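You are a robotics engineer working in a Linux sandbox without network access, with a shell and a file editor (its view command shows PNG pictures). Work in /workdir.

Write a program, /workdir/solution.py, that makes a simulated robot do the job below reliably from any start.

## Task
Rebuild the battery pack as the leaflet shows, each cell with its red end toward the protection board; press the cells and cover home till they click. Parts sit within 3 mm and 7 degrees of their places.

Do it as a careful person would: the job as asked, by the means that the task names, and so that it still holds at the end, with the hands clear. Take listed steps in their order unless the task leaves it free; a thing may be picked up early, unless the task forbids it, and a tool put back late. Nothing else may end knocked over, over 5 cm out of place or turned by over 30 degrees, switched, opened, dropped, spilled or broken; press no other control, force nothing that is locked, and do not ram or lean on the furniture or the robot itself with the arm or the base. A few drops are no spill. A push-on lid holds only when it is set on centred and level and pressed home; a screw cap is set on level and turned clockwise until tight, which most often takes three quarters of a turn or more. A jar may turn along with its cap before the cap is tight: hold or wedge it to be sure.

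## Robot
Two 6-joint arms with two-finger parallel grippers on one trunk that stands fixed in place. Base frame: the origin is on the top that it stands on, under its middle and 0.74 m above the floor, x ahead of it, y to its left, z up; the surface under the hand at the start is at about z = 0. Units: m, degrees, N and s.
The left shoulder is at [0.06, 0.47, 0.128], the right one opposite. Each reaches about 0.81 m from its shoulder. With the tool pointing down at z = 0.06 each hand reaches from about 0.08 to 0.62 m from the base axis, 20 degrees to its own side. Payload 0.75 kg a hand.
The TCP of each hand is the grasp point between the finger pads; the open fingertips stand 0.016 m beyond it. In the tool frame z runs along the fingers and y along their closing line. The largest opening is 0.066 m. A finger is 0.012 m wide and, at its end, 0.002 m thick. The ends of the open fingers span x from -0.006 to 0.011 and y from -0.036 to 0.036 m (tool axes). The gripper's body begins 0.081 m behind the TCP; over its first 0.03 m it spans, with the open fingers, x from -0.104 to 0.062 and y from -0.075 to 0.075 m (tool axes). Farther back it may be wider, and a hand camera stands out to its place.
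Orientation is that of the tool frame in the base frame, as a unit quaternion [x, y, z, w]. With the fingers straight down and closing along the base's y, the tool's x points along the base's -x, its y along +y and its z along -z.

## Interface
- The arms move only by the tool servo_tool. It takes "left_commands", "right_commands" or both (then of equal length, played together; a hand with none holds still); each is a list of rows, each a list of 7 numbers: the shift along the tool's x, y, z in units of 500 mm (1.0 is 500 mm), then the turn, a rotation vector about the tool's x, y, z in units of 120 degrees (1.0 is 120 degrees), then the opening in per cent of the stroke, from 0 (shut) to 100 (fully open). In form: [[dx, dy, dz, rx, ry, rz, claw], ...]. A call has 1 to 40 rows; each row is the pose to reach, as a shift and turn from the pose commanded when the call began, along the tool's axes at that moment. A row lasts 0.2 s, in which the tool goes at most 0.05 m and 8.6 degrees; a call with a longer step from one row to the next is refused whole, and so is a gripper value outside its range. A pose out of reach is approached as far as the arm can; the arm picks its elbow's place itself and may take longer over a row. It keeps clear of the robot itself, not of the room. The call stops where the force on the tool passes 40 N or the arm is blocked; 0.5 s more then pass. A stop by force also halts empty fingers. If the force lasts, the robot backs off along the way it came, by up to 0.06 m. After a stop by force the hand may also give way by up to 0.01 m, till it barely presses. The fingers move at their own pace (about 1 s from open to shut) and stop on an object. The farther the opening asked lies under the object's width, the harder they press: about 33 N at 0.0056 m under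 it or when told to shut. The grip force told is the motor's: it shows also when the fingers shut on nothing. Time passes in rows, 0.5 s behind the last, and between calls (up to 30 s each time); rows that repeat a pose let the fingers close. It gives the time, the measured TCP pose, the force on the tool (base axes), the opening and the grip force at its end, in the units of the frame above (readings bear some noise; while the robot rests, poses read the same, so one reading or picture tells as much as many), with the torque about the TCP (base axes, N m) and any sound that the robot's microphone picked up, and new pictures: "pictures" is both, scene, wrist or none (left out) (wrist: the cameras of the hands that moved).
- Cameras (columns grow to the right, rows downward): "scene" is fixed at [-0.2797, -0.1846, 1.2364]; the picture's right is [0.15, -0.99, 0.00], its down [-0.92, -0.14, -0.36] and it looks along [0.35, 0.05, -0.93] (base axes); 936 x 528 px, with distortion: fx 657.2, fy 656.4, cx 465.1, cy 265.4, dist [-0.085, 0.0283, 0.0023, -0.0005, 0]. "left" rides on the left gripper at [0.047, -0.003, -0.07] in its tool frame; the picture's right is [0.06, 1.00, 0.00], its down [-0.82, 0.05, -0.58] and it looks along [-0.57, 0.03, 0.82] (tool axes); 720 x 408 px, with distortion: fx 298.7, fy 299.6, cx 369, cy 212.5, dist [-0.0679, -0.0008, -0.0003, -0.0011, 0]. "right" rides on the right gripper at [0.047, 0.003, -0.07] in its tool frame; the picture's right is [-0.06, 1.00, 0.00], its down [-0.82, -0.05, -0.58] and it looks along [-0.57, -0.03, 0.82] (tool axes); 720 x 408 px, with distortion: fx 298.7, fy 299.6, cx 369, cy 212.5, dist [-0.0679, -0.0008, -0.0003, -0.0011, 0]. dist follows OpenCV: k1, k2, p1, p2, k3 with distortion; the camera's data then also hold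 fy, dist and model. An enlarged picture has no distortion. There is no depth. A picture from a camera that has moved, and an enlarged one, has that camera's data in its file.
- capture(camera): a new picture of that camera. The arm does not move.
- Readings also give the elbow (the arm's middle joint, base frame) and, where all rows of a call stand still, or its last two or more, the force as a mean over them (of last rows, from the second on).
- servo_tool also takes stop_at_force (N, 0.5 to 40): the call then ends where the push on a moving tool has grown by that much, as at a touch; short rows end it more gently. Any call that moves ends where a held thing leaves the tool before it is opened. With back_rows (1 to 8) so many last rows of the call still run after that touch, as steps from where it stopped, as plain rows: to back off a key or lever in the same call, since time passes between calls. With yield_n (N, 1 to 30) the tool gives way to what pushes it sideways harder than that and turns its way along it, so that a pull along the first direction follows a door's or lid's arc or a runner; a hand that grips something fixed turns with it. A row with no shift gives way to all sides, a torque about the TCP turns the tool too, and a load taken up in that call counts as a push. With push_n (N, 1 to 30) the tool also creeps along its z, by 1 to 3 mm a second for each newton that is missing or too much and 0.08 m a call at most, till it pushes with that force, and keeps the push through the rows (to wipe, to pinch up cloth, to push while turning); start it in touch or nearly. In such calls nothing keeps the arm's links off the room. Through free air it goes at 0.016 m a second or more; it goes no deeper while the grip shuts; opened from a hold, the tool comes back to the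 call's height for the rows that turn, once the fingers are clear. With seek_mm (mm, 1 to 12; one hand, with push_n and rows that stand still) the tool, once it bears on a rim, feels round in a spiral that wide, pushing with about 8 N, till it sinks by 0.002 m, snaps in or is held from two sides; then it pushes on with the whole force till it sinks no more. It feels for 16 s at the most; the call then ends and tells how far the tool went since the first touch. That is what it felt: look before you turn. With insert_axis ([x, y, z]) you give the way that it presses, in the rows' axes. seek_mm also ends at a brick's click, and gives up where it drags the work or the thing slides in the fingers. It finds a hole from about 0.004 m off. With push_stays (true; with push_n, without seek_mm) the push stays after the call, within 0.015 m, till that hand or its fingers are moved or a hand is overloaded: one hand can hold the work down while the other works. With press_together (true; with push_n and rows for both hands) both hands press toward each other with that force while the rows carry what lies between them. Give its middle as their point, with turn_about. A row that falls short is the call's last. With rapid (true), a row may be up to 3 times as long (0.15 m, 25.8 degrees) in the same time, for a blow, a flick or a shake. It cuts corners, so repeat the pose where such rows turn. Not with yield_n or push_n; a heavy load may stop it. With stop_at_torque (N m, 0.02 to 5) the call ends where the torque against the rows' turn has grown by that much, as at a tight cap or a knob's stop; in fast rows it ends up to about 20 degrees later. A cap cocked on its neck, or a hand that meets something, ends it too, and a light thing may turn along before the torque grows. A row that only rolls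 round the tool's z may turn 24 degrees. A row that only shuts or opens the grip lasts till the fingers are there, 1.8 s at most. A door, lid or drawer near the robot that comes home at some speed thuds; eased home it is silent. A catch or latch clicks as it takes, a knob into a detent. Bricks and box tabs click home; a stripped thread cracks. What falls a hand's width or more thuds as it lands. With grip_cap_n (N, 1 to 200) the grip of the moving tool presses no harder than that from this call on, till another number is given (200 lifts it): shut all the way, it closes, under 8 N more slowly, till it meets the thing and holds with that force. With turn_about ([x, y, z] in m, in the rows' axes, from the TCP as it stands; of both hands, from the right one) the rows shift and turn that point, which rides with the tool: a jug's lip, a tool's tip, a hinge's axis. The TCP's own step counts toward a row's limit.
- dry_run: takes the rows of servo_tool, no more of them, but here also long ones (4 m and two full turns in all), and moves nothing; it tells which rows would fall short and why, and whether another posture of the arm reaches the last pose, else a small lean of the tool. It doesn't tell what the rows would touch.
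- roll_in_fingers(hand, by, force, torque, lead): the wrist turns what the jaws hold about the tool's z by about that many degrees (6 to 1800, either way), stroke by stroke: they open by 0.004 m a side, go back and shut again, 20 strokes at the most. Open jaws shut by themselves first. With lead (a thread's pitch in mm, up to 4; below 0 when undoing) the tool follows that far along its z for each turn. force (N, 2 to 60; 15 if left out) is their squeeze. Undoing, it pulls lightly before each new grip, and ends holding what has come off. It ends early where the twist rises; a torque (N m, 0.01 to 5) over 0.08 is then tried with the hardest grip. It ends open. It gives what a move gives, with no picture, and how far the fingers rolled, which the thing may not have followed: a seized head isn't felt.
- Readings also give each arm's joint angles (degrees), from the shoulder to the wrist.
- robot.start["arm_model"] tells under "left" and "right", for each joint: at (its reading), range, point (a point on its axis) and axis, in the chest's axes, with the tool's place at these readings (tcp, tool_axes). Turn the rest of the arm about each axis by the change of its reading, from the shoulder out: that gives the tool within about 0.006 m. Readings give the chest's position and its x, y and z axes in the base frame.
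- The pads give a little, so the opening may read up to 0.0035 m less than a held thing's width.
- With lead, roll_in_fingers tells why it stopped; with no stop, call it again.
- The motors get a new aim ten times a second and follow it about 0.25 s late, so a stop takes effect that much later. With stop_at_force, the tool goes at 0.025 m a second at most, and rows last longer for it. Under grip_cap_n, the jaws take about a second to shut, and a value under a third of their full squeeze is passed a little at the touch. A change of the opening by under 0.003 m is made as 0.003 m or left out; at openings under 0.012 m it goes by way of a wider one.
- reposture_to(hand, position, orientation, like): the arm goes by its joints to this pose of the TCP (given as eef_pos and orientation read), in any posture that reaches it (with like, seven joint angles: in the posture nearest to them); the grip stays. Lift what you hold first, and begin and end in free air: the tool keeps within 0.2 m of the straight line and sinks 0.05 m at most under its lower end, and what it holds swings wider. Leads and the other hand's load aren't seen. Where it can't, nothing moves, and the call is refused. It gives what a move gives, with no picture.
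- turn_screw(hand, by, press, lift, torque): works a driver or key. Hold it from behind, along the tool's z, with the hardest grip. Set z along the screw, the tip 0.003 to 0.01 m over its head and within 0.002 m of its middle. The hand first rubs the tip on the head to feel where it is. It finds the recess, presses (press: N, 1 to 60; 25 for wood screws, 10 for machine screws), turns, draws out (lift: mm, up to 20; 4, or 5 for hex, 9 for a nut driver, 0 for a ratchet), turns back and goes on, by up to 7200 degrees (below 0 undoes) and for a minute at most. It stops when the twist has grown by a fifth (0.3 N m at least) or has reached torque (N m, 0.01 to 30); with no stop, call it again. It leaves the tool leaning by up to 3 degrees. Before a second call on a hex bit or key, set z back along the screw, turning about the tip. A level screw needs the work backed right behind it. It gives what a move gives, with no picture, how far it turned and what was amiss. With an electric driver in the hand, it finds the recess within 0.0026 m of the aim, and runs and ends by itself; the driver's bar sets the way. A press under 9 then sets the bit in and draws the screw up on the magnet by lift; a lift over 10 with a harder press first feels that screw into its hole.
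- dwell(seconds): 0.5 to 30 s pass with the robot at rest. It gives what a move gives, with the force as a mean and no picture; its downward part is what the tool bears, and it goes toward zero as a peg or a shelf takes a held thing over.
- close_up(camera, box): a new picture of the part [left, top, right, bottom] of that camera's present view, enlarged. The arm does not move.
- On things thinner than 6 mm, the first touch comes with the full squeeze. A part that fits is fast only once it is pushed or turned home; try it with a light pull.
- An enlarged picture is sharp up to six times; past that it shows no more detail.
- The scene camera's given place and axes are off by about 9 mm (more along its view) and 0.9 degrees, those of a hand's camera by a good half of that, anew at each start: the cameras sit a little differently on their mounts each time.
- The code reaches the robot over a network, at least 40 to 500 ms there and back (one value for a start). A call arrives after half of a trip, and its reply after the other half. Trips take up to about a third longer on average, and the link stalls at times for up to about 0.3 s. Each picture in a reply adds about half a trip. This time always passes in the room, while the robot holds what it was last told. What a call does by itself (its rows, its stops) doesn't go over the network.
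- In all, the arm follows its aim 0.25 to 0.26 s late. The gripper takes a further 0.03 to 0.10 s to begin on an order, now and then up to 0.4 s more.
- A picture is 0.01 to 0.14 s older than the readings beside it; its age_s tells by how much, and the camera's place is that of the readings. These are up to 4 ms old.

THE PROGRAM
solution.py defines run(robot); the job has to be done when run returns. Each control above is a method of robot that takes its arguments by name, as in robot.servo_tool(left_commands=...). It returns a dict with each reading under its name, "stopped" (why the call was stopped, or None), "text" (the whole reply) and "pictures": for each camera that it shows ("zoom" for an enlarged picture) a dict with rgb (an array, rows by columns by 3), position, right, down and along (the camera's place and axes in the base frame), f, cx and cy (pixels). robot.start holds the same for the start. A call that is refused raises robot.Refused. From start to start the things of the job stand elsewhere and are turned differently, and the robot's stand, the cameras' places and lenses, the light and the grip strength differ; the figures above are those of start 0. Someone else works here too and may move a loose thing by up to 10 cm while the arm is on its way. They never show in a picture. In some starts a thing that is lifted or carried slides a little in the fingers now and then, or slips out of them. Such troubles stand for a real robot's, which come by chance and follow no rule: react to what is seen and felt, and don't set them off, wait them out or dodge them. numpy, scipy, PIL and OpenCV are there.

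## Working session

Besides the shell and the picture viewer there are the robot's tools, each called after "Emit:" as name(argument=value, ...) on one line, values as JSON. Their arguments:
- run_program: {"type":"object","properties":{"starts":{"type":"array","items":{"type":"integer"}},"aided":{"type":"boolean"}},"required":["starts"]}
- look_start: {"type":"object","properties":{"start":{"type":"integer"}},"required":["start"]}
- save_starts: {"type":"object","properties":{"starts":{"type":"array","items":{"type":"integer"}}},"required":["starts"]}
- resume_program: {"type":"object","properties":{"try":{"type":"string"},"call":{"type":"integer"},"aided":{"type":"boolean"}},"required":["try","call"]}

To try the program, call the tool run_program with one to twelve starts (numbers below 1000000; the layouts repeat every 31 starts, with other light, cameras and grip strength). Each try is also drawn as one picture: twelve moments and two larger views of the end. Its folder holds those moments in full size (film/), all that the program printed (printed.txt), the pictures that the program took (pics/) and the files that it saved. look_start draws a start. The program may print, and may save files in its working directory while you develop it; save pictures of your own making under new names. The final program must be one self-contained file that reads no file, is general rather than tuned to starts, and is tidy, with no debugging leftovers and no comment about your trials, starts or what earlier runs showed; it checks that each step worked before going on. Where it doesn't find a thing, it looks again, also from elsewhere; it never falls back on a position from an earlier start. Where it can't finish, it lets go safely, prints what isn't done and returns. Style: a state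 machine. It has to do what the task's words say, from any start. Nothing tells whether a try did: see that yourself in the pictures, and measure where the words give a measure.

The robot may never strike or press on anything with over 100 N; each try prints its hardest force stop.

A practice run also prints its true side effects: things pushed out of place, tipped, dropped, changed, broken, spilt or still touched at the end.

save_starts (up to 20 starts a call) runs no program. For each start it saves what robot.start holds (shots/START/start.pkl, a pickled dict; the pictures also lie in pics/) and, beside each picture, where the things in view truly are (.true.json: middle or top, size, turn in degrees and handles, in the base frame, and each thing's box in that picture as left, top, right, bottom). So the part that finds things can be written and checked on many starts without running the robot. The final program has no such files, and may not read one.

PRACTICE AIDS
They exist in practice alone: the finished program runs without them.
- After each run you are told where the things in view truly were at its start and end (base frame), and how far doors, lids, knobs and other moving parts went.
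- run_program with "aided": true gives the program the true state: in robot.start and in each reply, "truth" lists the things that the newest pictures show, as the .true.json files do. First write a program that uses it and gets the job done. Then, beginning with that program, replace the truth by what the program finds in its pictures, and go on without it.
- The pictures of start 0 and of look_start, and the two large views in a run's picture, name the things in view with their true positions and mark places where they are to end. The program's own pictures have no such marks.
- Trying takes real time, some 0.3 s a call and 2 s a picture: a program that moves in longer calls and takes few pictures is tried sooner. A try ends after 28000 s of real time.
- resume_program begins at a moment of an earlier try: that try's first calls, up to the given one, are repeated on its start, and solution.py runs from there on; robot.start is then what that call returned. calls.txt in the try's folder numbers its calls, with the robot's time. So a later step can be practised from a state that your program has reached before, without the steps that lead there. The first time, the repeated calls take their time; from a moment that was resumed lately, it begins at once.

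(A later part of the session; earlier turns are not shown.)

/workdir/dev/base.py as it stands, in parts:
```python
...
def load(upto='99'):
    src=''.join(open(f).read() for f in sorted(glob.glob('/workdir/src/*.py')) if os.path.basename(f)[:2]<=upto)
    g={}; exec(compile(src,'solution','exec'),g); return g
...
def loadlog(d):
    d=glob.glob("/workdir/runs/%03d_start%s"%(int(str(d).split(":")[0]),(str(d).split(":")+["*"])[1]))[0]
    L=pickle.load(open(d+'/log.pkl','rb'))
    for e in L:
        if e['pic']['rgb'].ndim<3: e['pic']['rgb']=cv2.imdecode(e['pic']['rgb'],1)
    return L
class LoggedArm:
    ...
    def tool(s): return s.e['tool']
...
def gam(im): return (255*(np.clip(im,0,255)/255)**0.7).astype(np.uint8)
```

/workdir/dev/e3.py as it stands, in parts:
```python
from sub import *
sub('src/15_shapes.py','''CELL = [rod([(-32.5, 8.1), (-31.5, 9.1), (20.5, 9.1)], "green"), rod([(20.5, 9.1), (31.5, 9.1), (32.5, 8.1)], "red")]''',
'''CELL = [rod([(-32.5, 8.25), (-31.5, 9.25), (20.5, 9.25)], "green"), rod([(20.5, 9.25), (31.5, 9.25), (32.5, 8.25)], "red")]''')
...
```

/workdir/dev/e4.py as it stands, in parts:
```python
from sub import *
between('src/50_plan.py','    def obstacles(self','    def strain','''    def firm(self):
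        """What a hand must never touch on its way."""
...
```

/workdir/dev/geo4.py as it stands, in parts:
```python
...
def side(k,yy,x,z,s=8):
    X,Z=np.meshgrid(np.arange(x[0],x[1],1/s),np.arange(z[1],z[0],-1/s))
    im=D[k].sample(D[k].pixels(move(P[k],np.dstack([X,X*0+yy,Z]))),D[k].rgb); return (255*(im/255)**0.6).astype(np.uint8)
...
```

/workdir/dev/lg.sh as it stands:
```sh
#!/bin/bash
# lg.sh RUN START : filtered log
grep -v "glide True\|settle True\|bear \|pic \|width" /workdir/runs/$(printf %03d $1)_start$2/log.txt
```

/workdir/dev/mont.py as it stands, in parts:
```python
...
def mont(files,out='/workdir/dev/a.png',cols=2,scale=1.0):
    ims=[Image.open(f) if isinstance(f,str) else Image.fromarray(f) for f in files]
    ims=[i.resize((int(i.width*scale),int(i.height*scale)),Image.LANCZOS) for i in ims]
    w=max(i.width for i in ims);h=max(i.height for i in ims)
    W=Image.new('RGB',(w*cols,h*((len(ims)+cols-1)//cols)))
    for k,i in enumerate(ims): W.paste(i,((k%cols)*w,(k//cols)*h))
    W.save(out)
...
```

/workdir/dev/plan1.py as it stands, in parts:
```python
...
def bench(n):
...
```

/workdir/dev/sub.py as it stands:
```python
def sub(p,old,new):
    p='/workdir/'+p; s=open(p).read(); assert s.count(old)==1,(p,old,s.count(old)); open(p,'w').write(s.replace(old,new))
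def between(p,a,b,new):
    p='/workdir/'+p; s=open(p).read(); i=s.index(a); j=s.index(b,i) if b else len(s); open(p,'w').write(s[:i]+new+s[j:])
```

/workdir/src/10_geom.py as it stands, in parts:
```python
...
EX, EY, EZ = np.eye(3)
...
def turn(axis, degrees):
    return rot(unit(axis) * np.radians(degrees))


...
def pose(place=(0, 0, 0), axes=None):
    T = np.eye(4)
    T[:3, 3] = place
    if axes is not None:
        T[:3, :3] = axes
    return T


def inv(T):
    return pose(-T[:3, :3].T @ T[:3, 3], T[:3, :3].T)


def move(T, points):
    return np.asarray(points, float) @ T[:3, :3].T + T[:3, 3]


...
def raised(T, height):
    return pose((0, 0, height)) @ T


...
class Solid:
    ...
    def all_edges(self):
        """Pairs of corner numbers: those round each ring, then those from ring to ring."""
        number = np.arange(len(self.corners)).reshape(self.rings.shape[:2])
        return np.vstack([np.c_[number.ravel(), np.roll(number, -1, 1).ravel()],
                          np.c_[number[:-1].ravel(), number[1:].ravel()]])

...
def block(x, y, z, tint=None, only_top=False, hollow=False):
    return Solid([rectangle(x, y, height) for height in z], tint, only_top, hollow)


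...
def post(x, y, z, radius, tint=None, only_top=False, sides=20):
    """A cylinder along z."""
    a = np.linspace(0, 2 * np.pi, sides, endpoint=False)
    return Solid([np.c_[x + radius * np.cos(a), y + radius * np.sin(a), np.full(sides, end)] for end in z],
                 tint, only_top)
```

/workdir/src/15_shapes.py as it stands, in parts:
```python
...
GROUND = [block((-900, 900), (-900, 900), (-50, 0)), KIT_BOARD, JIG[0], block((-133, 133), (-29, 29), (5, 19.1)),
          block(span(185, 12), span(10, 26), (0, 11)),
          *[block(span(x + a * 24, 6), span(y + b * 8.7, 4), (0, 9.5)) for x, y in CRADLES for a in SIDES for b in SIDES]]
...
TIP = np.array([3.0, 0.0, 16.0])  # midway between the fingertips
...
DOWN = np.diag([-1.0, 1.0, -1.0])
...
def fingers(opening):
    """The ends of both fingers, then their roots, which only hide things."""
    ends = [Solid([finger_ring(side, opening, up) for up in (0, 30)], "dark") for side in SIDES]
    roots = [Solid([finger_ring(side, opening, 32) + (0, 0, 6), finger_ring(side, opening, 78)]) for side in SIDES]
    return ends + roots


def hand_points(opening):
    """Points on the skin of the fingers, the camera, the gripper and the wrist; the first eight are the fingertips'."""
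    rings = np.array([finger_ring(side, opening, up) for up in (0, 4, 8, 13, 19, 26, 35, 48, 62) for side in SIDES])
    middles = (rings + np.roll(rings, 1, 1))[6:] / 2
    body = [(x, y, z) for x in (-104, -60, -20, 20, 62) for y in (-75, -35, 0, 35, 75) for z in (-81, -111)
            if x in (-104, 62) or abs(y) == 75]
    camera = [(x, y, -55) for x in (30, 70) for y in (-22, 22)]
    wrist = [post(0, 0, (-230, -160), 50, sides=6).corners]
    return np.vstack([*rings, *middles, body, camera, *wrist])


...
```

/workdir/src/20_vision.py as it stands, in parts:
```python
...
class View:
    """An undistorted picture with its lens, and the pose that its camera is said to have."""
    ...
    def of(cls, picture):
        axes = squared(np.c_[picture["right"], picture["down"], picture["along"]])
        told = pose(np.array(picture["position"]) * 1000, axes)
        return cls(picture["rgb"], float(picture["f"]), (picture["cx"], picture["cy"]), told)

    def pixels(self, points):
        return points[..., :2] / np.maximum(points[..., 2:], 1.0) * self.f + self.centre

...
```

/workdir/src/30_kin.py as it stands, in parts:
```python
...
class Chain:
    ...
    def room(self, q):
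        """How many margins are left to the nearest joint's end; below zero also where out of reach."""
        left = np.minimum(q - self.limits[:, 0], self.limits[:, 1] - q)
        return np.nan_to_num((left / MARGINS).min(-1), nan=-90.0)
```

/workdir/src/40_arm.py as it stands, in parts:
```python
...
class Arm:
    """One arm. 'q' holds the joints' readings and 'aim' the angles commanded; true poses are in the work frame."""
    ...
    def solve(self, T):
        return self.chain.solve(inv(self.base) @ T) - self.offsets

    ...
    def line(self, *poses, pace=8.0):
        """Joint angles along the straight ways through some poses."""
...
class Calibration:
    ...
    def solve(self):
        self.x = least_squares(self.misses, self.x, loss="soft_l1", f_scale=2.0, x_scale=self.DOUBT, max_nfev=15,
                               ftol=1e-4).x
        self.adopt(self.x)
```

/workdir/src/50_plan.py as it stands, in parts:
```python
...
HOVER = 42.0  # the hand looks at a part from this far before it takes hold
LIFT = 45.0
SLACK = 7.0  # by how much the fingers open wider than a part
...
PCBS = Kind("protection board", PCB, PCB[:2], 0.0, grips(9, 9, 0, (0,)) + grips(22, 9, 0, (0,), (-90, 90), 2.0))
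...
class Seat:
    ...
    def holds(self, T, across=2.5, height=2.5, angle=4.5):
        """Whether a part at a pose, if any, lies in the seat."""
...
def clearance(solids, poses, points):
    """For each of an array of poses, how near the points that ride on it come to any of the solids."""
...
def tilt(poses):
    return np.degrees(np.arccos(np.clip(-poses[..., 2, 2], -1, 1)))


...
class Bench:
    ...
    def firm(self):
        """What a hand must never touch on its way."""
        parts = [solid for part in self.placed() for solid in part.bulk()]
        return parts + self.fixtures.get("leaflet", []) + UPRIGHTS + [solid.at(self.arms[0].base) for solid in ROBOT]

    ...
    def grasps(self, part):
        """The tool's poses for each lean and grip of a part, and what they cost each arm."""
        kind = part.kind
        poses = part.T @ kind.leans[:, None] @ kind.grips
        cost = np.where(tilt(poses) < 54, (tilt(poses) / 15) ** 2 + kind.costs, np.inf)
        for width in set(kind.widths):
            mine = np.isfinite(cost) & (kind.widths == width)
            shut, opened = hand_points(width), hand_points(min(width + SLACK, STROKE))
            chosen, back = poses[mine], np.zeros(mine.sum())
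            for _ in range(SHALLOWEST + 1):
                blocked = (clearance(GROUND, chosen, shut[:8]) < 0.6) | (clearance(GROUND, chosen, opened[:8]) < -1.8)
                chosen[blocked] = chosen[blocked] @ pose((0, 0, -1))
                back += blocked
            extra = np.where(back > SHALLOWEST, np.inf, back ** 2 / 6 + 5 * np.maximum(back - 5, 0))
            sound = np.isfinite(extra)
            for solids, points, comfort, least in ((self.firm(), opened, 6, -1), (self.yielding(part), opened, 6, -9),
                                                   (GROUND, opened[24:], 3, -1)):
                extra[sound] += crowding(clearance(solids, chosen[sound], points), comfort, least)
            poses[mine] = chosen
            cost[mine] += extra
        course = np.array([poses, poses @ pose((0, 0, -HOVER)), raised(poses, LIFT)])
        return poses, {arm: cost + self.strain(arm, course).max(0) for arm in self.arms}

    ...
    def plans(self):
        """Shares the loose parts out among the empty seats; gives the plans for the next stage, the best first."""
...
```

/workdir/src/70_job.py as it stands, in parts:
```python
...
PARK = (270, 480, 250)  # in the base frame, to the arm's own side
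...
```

```bash
cd /workdir && cat runs/016_start29/printed.txt | tail -20; dev/lg.sh 16 29 | tail -40
```

```text
Stopped because no hand can take the protection board. Not done: protection board, cell 1 of the far row, cell 2 of the far row, cell 3 of the far row, cell 1 of the near row, cell 2 of the near row, cell 3 of the near row, cover.
be su ca ca se ch fi  13 pics 42 calls
> begin call 0
   find_shell (-0.8 61.9 1159.8|y2.8 p-1.0 r18.0) 0.83/894(e0.83/312) 0.42/894(e0.03/312) 0.41/894(e0.08/311)
> survey call 3
   find_fixture (39.7 152.1 -0.1|y1.6 p-0.0 r0.2) 1.00/427(e1.00/163)
   find_fixture (-375.7 106.0 0.1|y0.1 p-0.0 r0.0) 0.61/267(e0.49/114)
   loose ce(5.0 -187.7 9.1|y-152.3 p-0.0 r0.0) ce(-180.7 0.3 14.1|y179.9 p-0.0 r0.0) ce(150.2 -82.1 14.1|y-180.0 p-0.0 r0.0) ce(-189.6 110.1 14.1|y-0.7 p-0.0 r-0.0) ce(-150.4 -82.0 14.1|y-0.0 p-0.1 r-0.0) ce(-50.3 -82.0 14.1|y-179.9 p0.0 r0.0) co(19.9 88.8 4.7|y-0.1 p0.0 r0.0) pr(183.0 -132.7 -0.0|y99.4 p0.0 r-0.0)
> calibrate call 5
   fit_fingertips [ -0.7 -11.7  90.1] 0.97/181(e0.97/157)
   fit_shell [-22.3  -3.4  -2.2   2.1   1.7   2.2] 0.92/365(e0.75/97)
   fit_fingertips [ -0.7 -11.7  90.1] 1.00/181(e1.00/157)
   fit_shell [-0.4 -0.3  0.1 -0.1 -0.1  0.1] 0.90/581(e0.71/138)
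   fit_fingertips [ -0.7 -11.7  90.1] 1.00/181(e1.00/157)
   fit_shell [-0.   0.1  0.2 -0.1  0.3 -0.3] 0.93/477(e0.80/109)
   fit_fingertips [ -0.7 -11.7  90. ] 1.00/183(e1.00/159)
   fit_shell [-0.5  0.1  0.   0.3 -0.2  0. ] 0.94/536(e0.76/119)
   fit_fingertips [ -0.7 -11.7  89.9] 1.00/184(e1.00/160)
   fit_shell [-1.7  0.3 -0.2  0.3  0.3 -0. ] 0.94/507(e0.85/155)
   x [  4.5 -10.7   0.1  -0.   -0.   -0.4  -1.1  -0.5   0.3   1.7   2.1   0.3  -0.5  -2.1   6.1  -0.1   0.1   0.1   0.    0.    0.    0.    0.    0.    0.    0.    0.    0.    0.    0. ] res 1.94
> calibrate call 22
   fit_fingertips [  2.1 -12.9  91.9] 0.90/176(e0.88/153)
   fit_shell [-3.   2.8  0.5 -1.3  0.5  1.8] 0.94/560(e0.64/89)
   fit_fingertips [  2.1 -12.9  91.8] 0.98/175(e0.98/152)
   fit_shell [-1.  -0.9 -0.7 -0.1  0.3  0.1] 0.88/550(e0.63/104)
   fit_fingertips [  2.1 -12.9  91.8] 0.99/175(e0.99/152)
   fit_shell [-0.6 -0.1  0.2  0.  -0.3 -0.1] 0.92/771(e0.63/143)
   fit_fingertips [  2.1 -13.   91.8] 1.00/176(e1.00/153)
   fit_shell [-0.1 -0.  -0.8  0.2  0.3  0.2] 0.94/487(e0.75/104)
   fit_fingertips [  2.1 -12.9  91.7] 1.00/176(e1.00/153)
   fit_shell [ 1.   0.1 -0.  -0.   0.1 -0. ] 0.94/555(e0.88/167)
   x [  1.  -10.4   0.1   0.   -0.   -0.1  -1.6  -0.5   0.3   1.7   2.1   0.2  -0.6  -2.1   6.1  -0.1   0.2   0.1   0.5   0.1  -0.1  -0.6  -0.9  -1.3  -1.1  -1.1   3.3  -0.2  -0.1   0. ] res 2.03
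> search call 40
   loose ce(5.0 -187.7 9.1|y-152.3 p-0.0 r0.0) ce(-180.7 0.3 14.1|y179.9 p-0.0 r0.0) ce(150.2 -82.1 14.1|y-180.0 p-0.0 r0.0) ce(-189.6 110.1 14.1|y-0.7 p-0.0 r-0.0) ce(-150.4 -82.0 14.1|y-0.0 p-0.1 r-0.0) ce(-50.3 -82.0 14.1|y-179.9 p0.0 r0.0) co(19.9 88.8 4.7|y-0.1 p0.0 r0.0) pr(183.0 -132.7 -0.0|y99.4 p0.0 r-0.0)
> choose call 40
   plan protection board right inf (183.0 -132.7 -0.0|y99.4 p0.0 r-0.0) (183.0 -132.8 9.0|t40) try 0
> finish call 40
cpu {'begin': 0, 'survey': 3, 'calibrate': 8, 'search': 0, 'choose': 0, 'finish': 0}
```

```bash
cd /workdir && ls runs/016_start29 runs/016_start29/film runs/016_start29/pics | head -50; cd dev && python lay.py | tail -24; cat show.py
```

```text
runs/016_start29:
calls.txt
film
film.png
log.pkl
log.txt
pics
printed.txt
solution.py
time.pkl

runs/016_start29/film:
00_0s.png
01_5s.png
02_12s.png
03_19s.png
04_26s.png
05_32s.png
06_49s.png
07_54s.png
08_61s.png
09_67s.png
10_75s.png
11_78s.png

runs/016_start29/pics:
000_left.json
000_left.png
000_right.json
000_right.png
000_scene.json
000_scene.png
003_zoom.json
003_zoom.png
004_zoom.json
004_zoom.png
006_zoom.json
006_zoom.png
011_zoom.json
011_zoom.png
015_zoom.json
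015_zoom.png
018_zoom.json
018_zoom.png
022_zoom.json
022_zoom.png
027_zoom.json
027_zoom.png
034_zoom.json
034_zoom.png
22 ( 233  -50  0| -90) leaf (-520  306 723|   0) tray (-375  105 20|   0) cov ( 132  103  4| 179) pcb ( 219  -82  5|  57)
      (-141 -101 14| -77) ( -64 -113 14|  72) (  41 -116 14| -31) ( 150  -82 15| 180) (-180    0 15| 180) (-180   75 15|   0)
23 ( 283   -0  0| -90) leaf (   0  245 133|   0) tray (-375  105 20|   0) cov (  20   88  5|   0) pcb ( 238  -48  0|  68)
      ( -90 -134 12|-153) (   8  -92 14|  91) (  50  -82 15|   0) (  44 -196  9| 131) (-180    0 15| 180) (-176   98 14| -77)
24 ( 333   50  0| -90) leaf (  -5  243 133|   2) tray (-375  105 20|   0) cov (  20   88  5|   0) pcb ( 214   13  5| -62)
      (-150  -82 15|   0) ( -47 -102 14|  73) (  30 -210  9|   0) ( 277  -17  9| -55) (-180    0 15| 180) (-180   75 15|   0)
25 ( 233  -50  0| -90) leaf (  34  247 133|   1) tray (-375  105 20|   0) cov (  20   88  5|   0) pcb ( 219  -72  5| 109)
      (-141 -168  9|-149) ( -50  -79 14|-129) (  50  -82 15|   0) (  89 -215  9| -34) (-180    0 15| 180) (-180   75 15|   0)
26 ( 283   50  0| -90) leaf (  -7  242 133|  -2) tray (-375  105 20|   0) cov (  20   88  5|   0) pcb ( 239  -81  0| 102)
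      ( -88 -100 14|  85) ( -42  -93 14| -66) (  50  -82 15|   0) ( 182  -79 16|  42) (-187  -21 14|  69) (-180   75 15|   0)
27 ( 233  -50  0| -90) leaf (   0  245 133|   0) tray (-375  105 20|   0) cov (  20   88  5|   0) pcb ( 262  -68  0|  80)
      (-112 -132 13|  95) ( -11 -160  9|-155) (  39 -190  9| 149) ( 174  -82 16|  15) (-180    0 15| 180) (-180   75 15|   0)
28 ( 283   -0  0| -90) leaf (  62  248 133|   1) tray (-375  105 20|   0) cov (  20   88  5|   0) pcb ( 258   17  0|-150)
      (-150  -82 15|   0) ( -30 -207  9|  14) (  68 -199  9| 180) ( 150 -111 14|-113) (-180    0 15| 180) (-182  113 14| 166)
29 ( 183  100  0| -90) leaf (  37  249 133|   2) tray (-375  105 20|   0) cov (  20   88  5|   0) pcb ( 182 -134  3| -81)
      (-150  -82 15|   0) ( -50  -82 15| 180) (   5 -187  9|-153) ( 150  -82 15| 180) (-180    0 15| 180) (-189  109 14|  -1)
30 ( 183  -50  0| -90) leaf ( -13  248 133|   0) tray (-375  105 20|   0) cov (  20   88  5|   0) pcb ( 232  -78  3|-176)
      (-136 -135  9| 175) ( -50  -82 15| 180) (  43 -112 14|-169) ( 151  -95 15| 151) (-180    0 15| 180) (-180   75 15|   0)
31 ( 233  -50  0| -90) leaf (-520  306 723|   0) tray (-375  105 20|   0) cov (  20   88  5|   0) pcb ( 270   19  0| -17)
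      (-126 -160  9|-170) ( -50  -82 15| 180) (  46 -115 14| -27) ( 135 -207  9| 161) (-180    0 15| 180) (-180   75 15|   0)
32 ( 333   50  0| -90) leaf (   0  245 133|   0) tray (-375  105 20|   0) cov (  20   88  5|   0) pcb ( 239  -84  3|  32)
      (-115  -82 14|-177) ( -83 -129  9|   0) (  57  -96 14| 146) ( 150  -82 15| 180) (-180    0 15| 180) (-115   92 14|-100)
33 ( 283   -0  0| -90) leaf (   0  245 133|   0) tray (-375  105 20|   0) cov (  81  100  5|  -2) pcb ( 235   14  0|  77)
      (-124 -113 14| -33) (  34 -102 14|-134) (  92  -96 14|  86) ( 150  -82 15| 180) (-180    0 15| 180) (-180   75 15|   0)
from base import *
L=loadlog(sys.argv[1])
if len(sys.argv)==2: print([(i,e['name']) for i,e in enumerate(L)]); sys.exit()
mont([(255*(L[int(a)]['pic']['rgb']/255)**0.7).astype(np.uint8) for a in sys.argv[2:]])
```

View /workdir/runs/016_start29/film.png

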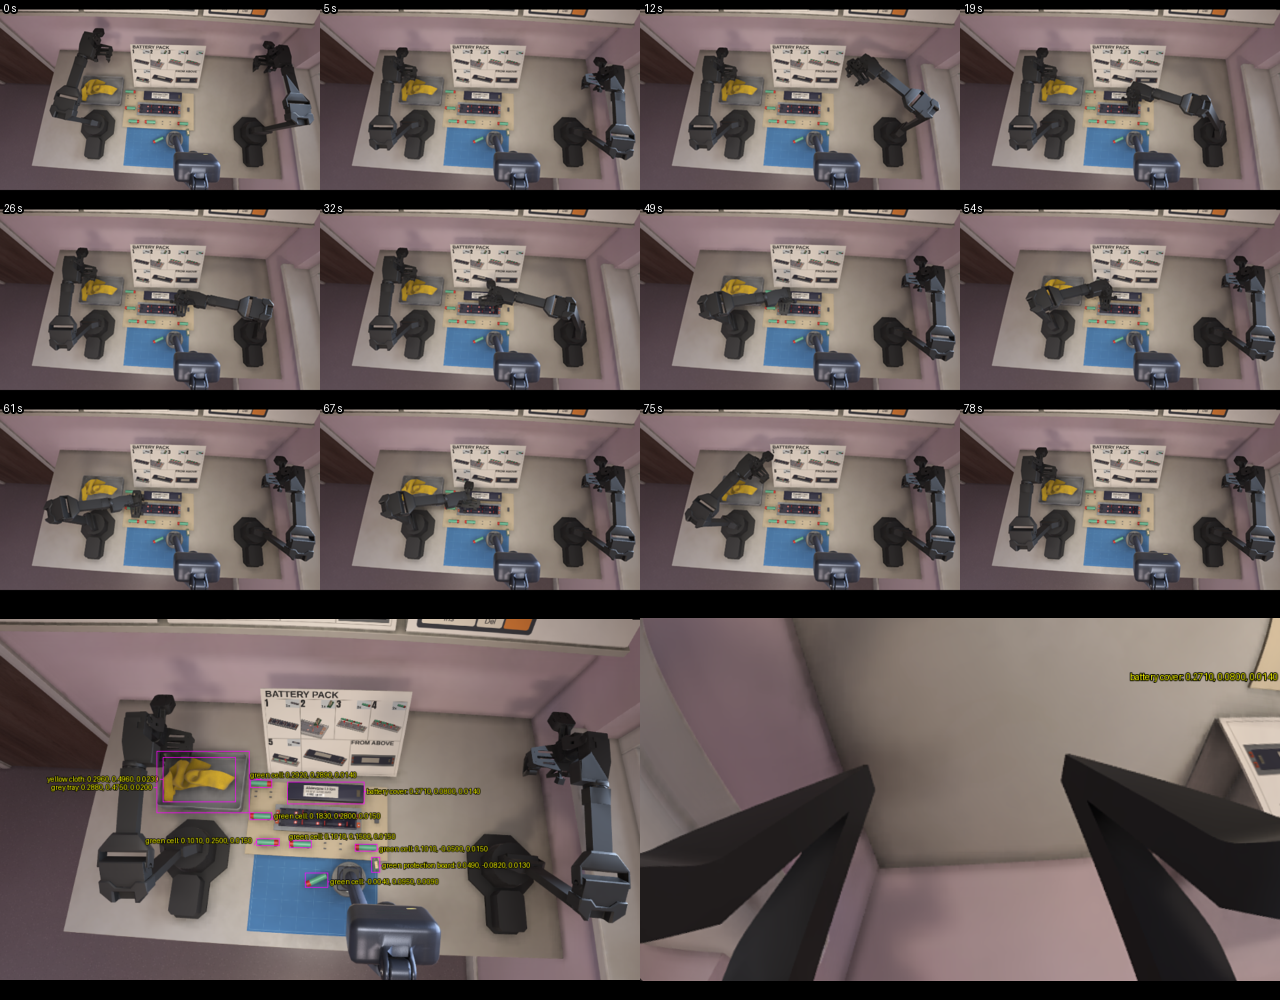

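View /workdir/runs/016_start29/pics/004_zoom.png

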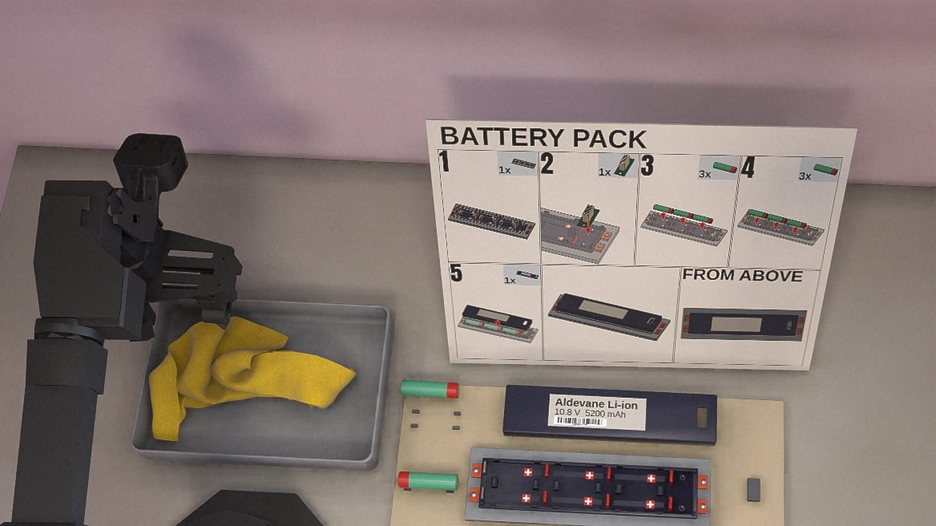

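```bash
cd /workdir/dev && cat > t31.py <<'EOF'
from plan1 import *
B=bench(29)
x=np.array([1.,-10.4,0.1,0,0,-0.1,-1.6,-0.5,0.3,1.7,2.1,0.2,-0.6,-2.1,6.1,-0.1,0.2,0.1,0.5,0.1,-0.1,-0.6,-0.9,-1.3,-1.1,-1.1,3.3,-0.2,-0.1,0])
for off in (np.zeros(6),x[6:12]):
  B.arms[0].offsets=off
  part=[p for p in B.loose if p.kind is PCBS][0]
  part.T=pose((183,-132.7,0),turn(EZ,99.4))
  arm=B.arms[0]
  kind=part.kind
  poses=(part.T@kind.leans[:,None]@kind.grips)[0]
  _,c=B.grasps(part)
  print('offsets',off)
  for i,T in enumerate(poses):
    q=arm.solve(np.array([T,T@pose((0,0,-HOVER)),raised(T,LIFT)]))
    w=kind.widths[i]
    print(i,w,'tilt %.0f'%tilt(T),'dir',T[:3,2],'cost %.1f'%c[arm][0,i],'room',arm.chain.room(q),'waist',q[:,0],'firm %.1f'%clearance(B.firm(),T[None],hand_points(w+7))[0]) if arm.chain.room(q)[0]>-8 else None
EOF
python t31.py
```

```text
offsets [0. 0. 0. 0. 0. 0.]
8 9 tilt 24 dir [ 0.07 -0.4  -0.91] cost inf room [-3.36 -0.21 -3.36] waist [78.75 76.55 78.75] firm -8.2
9 9 tilt 32 dir [ 0.09 -0.52 -0.85] cost 7.9 room [1.46 5.34 1.46] waist [75.38 72.66 75.38] firm 3.6
10 9 tilt 40 dir [ 0.1  -0.63 -0.77] cost inf room [ 5.65 10.1   5.65] waist [72.44 69.33 72.44] firm 2.9
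11 9 tilt 40 dir [ 0.1  -0.63 -0.77] cost inf room [4.82 9.31 4.82] waist [73.03 69.88 73.03] firm -12.4
12 9 tilt 32 dir [ 0.09 -0.52 -0.85] cost inf room [0.49 4.41 0.49] waist [76.05 73.31 76.05] firm -19.2
13 9 tilt 24 dir [ 0.07 -0.4  -0.91] cost inf room [-4.45 -1.27 -4.45] waist [79.51 77.29 79.51] firm -16.5
offsets [-1.6 -0.5  0.3  1.7  2.1  0.2]
8 9 tilt 24 dir [ 0.07 -0.4  -0.91] cost inf room [-5.64 -2.49 -5.64] waist [80.35 78.15 80.35] firm -8.2
9 9 tilt 32 dir [ 0.09 -0.52 -0.85] cost inf room [-0.82  3.05 -0.82] waist [76.98 74.26 76.98] firm 3.6
10 9 tilt 40 dir [ 0.1  -0.63 -0.77] cost inf room [3.37 7.82 3.37] waist [74.04 70.93 74.04] firm 2.9
11 9 tilt 40 dir [ 0.1  -0.63 -0.77] cost inf room [2.53 7.03 2.53] waist [74.63 71.48 74.63] firm -12.4
12 9 tilt 32 dir [ 0.09 -0.52 -0.85] cost inf room [-1.79  2.13 -1.79] waist [77.65 74.91 77.65] firm -19.2
13 9 tilt 24 dir [ 0.07 -0.4  -0.91] cost inf room [-6.73 -3.55 -6.73] waist [81.11 78.89 81.11] firm -16.5
```

```bash
cd /workdir/dev && python show.py 16:29 2 && cp a.png b.png
```

```text
(no output)
```

```bash
cd /workdir/dev && cat > t32.py <<'EOF'
from base import *
ims=[]
for r in sys.argv[1:]:
    L=loadlog(r); e=L[1]
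    v=View.of(e['pic'])
    print(r,e['camera'],v.size,v.f)
    ims.append(gam(v.rgb))
mont(ims)
EOF
python t32.py 16:1 16:3 16:4 16:6 16:7 16:10; cat mont.py; ls ../shots/0/pics; ls ../runs/003_start5/pics | head -40
```

```text
16:1 scene [936 526] 558.9
16:3 scene [936 526] 938.9
16:4 scene [936 526] 738.7
16:6 scene [936 526] 1001.1
16:7 scene [936 526] 913.9
16:10 scene [936 526] 1018.1
import sys
from PIL import Image
def mont(files,out='/workdir/dev/a.png',cols=2,scale=1.0):
    ims=[Image.open(f) if isinstance(f,str) else Image.fromarray(f) for f in files]
    ims=[i.resize((int(i.width*scale),int(i.height*scale)),Image.LANCZOS) for i in ims]
    w=max(i.width for i in ims);h=max(i.height for i in ims)
    W=Image.new('RGB',(w*cols,h*((len(ims)+cols-1)//cols)))
    for k,i in enumerate(ims): W.paste(i,((k%cols)*w,(k//cols)*h))
    W.save(out)
if __name__=='__main__':
    mont(sys.argv[3:],cols=int(sys.argv[1]),scale=float(sys.argv[2]))
000_left.json
000_left.png
000_left.true.json
000_right.json
000_right.png
000_right.true.json
000_scene.json
000_scene.png
000_scene.true.json
000_left.json
000_left.png
000_right.json
000_right.png
000_scene.json
000_scene.png
001_zoom.json
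001_zoom.png
002_zoom.json
002_zoom.png
003_zoom.json
003_zoom.png
004_zoom.json
004_zoom.png
005_zoom.json
005_zoom.png
006_zoom.json
006_zoom.png
```

View /workdir/dev/a.png

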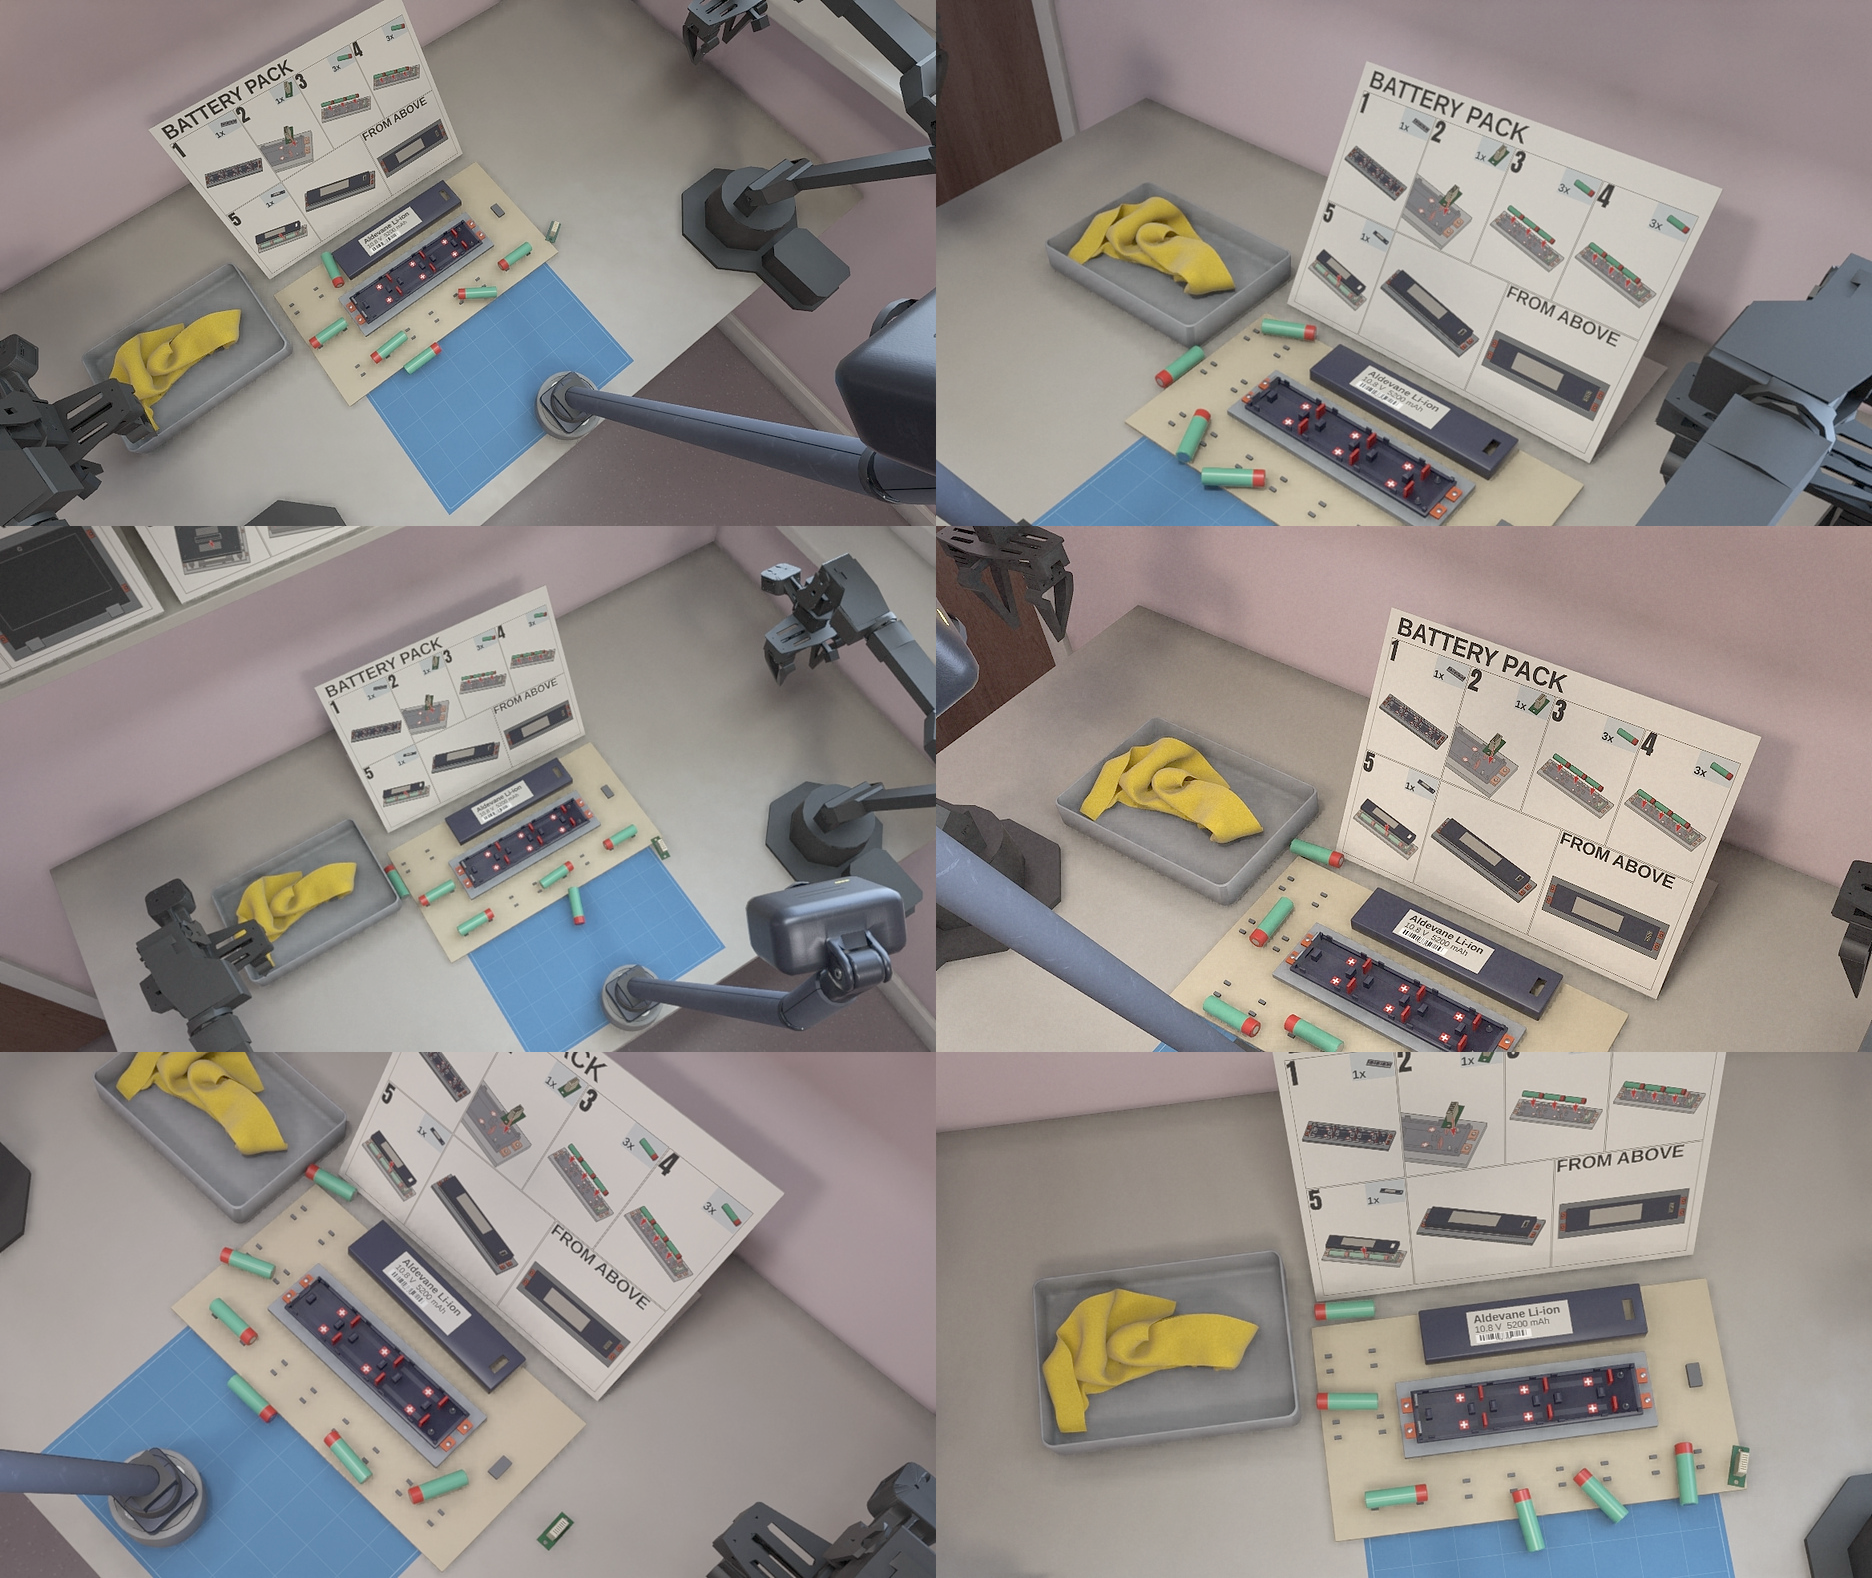

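```bash
cd /workdir/dev && cat > t33.py <<'EOF'
from base import *
import re
ims=[]
SH=[block((-104,-58),(-22,22),(-135,-81)),block((-58,-30),(-20,20),(-150,-105)),block((-36,30),(-75,75),(-111,-78)),block((-40,40),(-45,45),(-190,-111))]
for r in sys.argv[1:]:
    L=loadlog(r); e=L[1]; d=glob.glob("/workdir/runs/%03d_start%s"%(int(r.split(':')[0]),r.split(':')[1]))[0]
    xs=[np.array(l.split('[')[1].split(']')[0].split(),float) for l in open(d+'/log.txt') if l.startswith('   x [')]
    st=pickle.load(open(f'../shots/{r.split(":")[1]}/start.pkl','rb'))
    v=View.of(e['pic']); up=3
    for k,s in enumerate(('right','left')):
        a=Arm(type('R',(),dict(start=st))(),s); a.base=L[-1]['base']
        q=a.chain.solve(pose(np.multiply(PARK,(1,-a.sign,1)),DOWN)); a.offsets=xs[-1][6+12*k:12+12*k]
        T=inv(L[-1]['scene'])@a.tool(q)
        img=cv2.resize(gam(gam(v.rgb)),None,fx=up,fy=up,interpolation=cv2.INTER_CUBIC)
        c=v.pixels(move(T,np.array([[-20,0,-70.]])))[0]
        if not v.holds(c,10): continue
        for so in SH+fingers(66):
            px=(v.pixels(move(T,so.corners))+.5)*up
            for i,j in so.all_edges(): cv2.line(img,tuple(map(int,px[i])),tuple(map(int,px[j])),(0,255,0),1)
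        c=(c*up).astype(int); img=np.pad(img,((400,400),(400,400),(0,0)))
        ims.append(np.ascontiguousarray(img[c[1]+100:c[1]+700,c[0]+100:c[0]+700]))
mont(ims,cols=3)
EOF
python t33.py 16:4 16:29 16:1 16:17 16:22 16:25 16:27 16:30
```

```text
(no output)
```

View /workdir/dev/a.png

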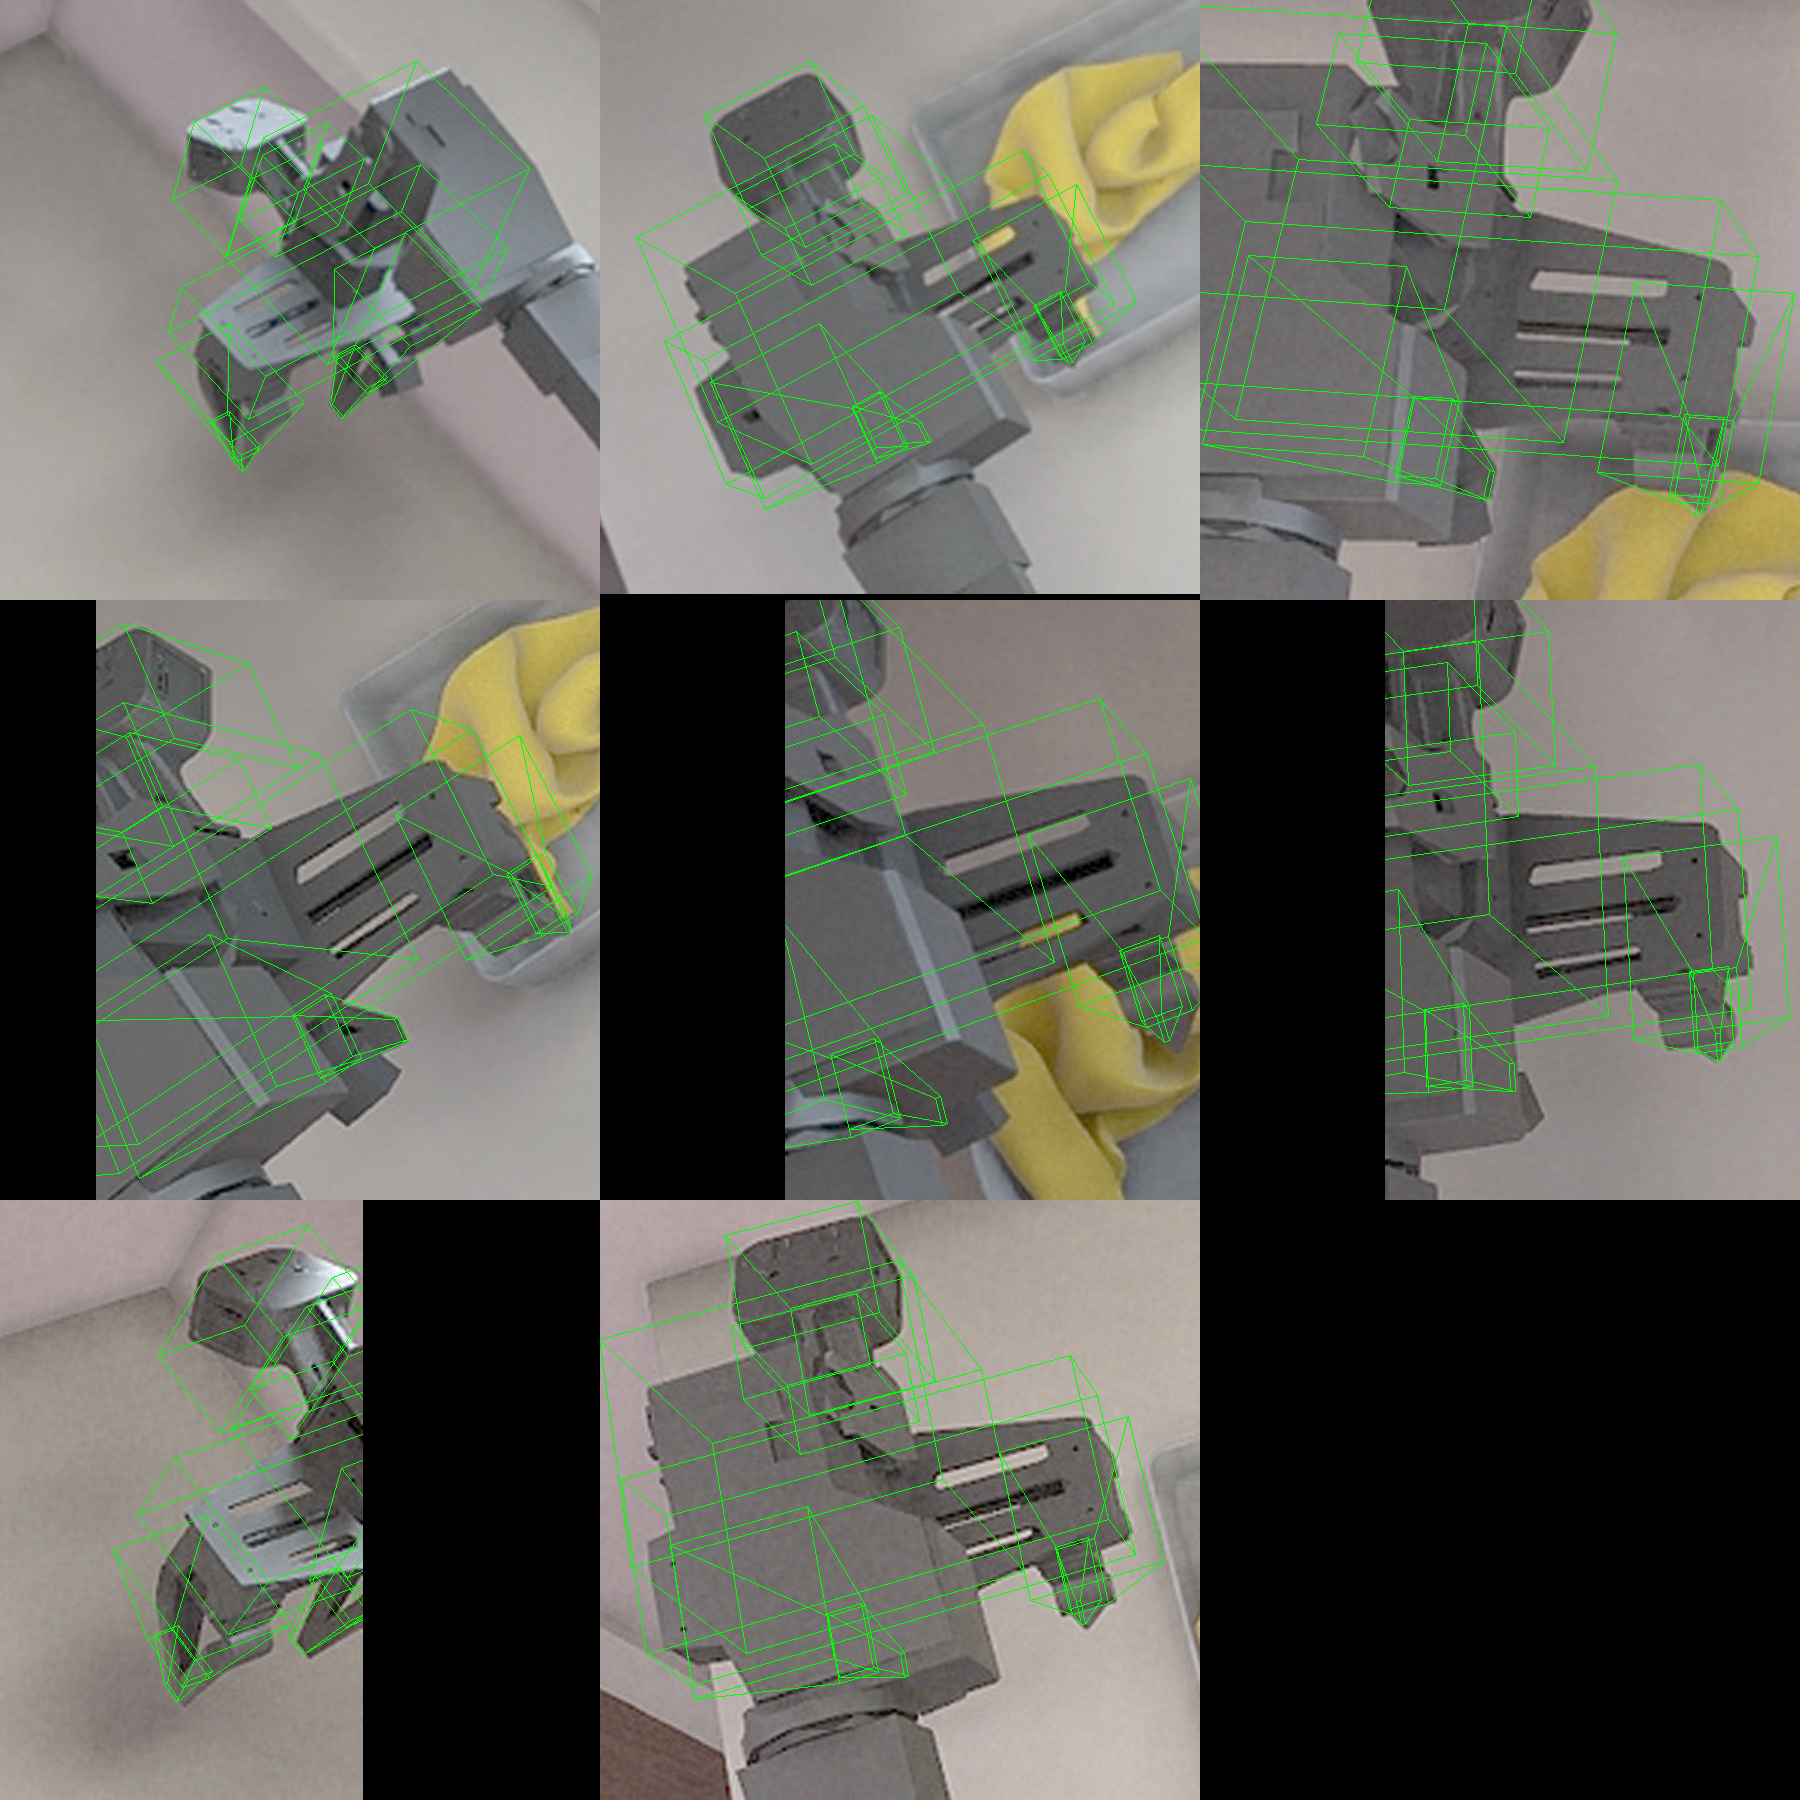

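```bash
cd /workdir/dev && cat > e6.py <<'EOF'
from sub import *
sub('src/15_shapes.py','''    body = [(x, y, z) for x in (-104, -60, -20, 20, 62) for y in (-75, -35, 0, 35, 75) for z in (-81, -111)
            if x in (-104, 62) or abs(y) == 75]
    camera = [(x, y, -55) for x in (30, 70) for y in (-22, 22)]
    wrist = [post(0, 0, (-230, -160), 50, sides=6).corners]
    return np.vstack([*rings, *middles, body, camera, *wrist])
''','''    rail = product((-36, 0, 32), (-75, -50, 50, 75), (-81, -111))
    bracket = product((-104, -70), (-24, 0, 24), (-81, -135))
    camera = product((30, 64), (-24, 24), (-55, -111))
    return np.vstack([*rings, *middles, *rail, *bracket, *camera, post(0, 0, (-230, -160), 50, sides=8).corners])
''')
sub('src/50_plan.py','''                blocked = (clearance(GROUND, chosen, shut[:8]) < 0.6) | (clearance(GROUND, chosen, opened[:8]) < -1.8)
''','''                blocked = (clearance(GROUND, chosen, shut[:8]) < 0.6) | (clearance(GROUND, raised(chosen, 1.8), tips) < 0)
''')
sub('src/50_plan.py','''            chosen, back = poses[mine], np.zeros(mine.sum())
''','''            tips = np.vstack([opened[:8], hand_points(width + SLACK + 4)[:8]])
            chosen, back = poses[mine], np.zeros(mine.sum())
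''')
EOF
python e6.py && cat > plan2.py <<'EOF'
from plan1 import *
from multiprocessing import Pool
def one(job):
    n,k=job; B=bench(n); rs=np.random.RandomState(k*100+n)
    for a in B.arms:
        a.offsets=np.r_[-2.2*a.sign*(1 if k==0 else rs.uniform(-.5,1)),rs.normal(0,[.8,.8,2,2,2])*(k>0)]
    for p in B.loose: p.T=pose(np.r_[rs.normal(0,1.,2),0]*(k>0))@p.T
    out=[]; worst=0
    while not all(s.filled for s in B.seats):
        p=B.plans()[0]; g=inv(p.part.T)@p.grasp; worst=max(worst,p.cost)
        if p.cost>12: out.append('%s:%s%.0f/t%.0f'%(p.part.kind.name[:2],p.arm.side[0],p.cost,tilt(p.grasp))+'(%.0f,%.0f z%.1f)'%(*p.part.T[:2,3],move(g,TIP)@g[:3,2]))
        B.loose.remove(p.part); p.seat.filled=True
    return n,k,out
if __name__=='__main__':
    K=int(sys.argv[1]); ns=list(map(int,sys.argv[2:])) or range(31)
    with Pool(2) as P:
        for n,k,out in P.imap(one,[(n,k) for n in ns for k in range(K)]):
            if out: print(n,k,*out,flush=True)
EOF
export OMP_NUM_THREADS=1 OPENBLAS_NUM_THREADS=1; time python plan2.py 1
```

```text
0 0 ce:r17/t37(135,-207 z1.0)
4 0 ce:l39/t12(-231,58 z2.0)
11 0 ce:r15/t33(131,-214 z-1.3)
25 0 ce:r27/t42(89,-215 z0.0)
27 0 ce:r18/t37(39,-190 z-0.1)
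29 0 pr:l27/t40(182,-134 z-6.9) ce:l30/t42(5,-187 z0.0)
real	4m35.653s
user	8m47.217s
sys	0m4.549s
```

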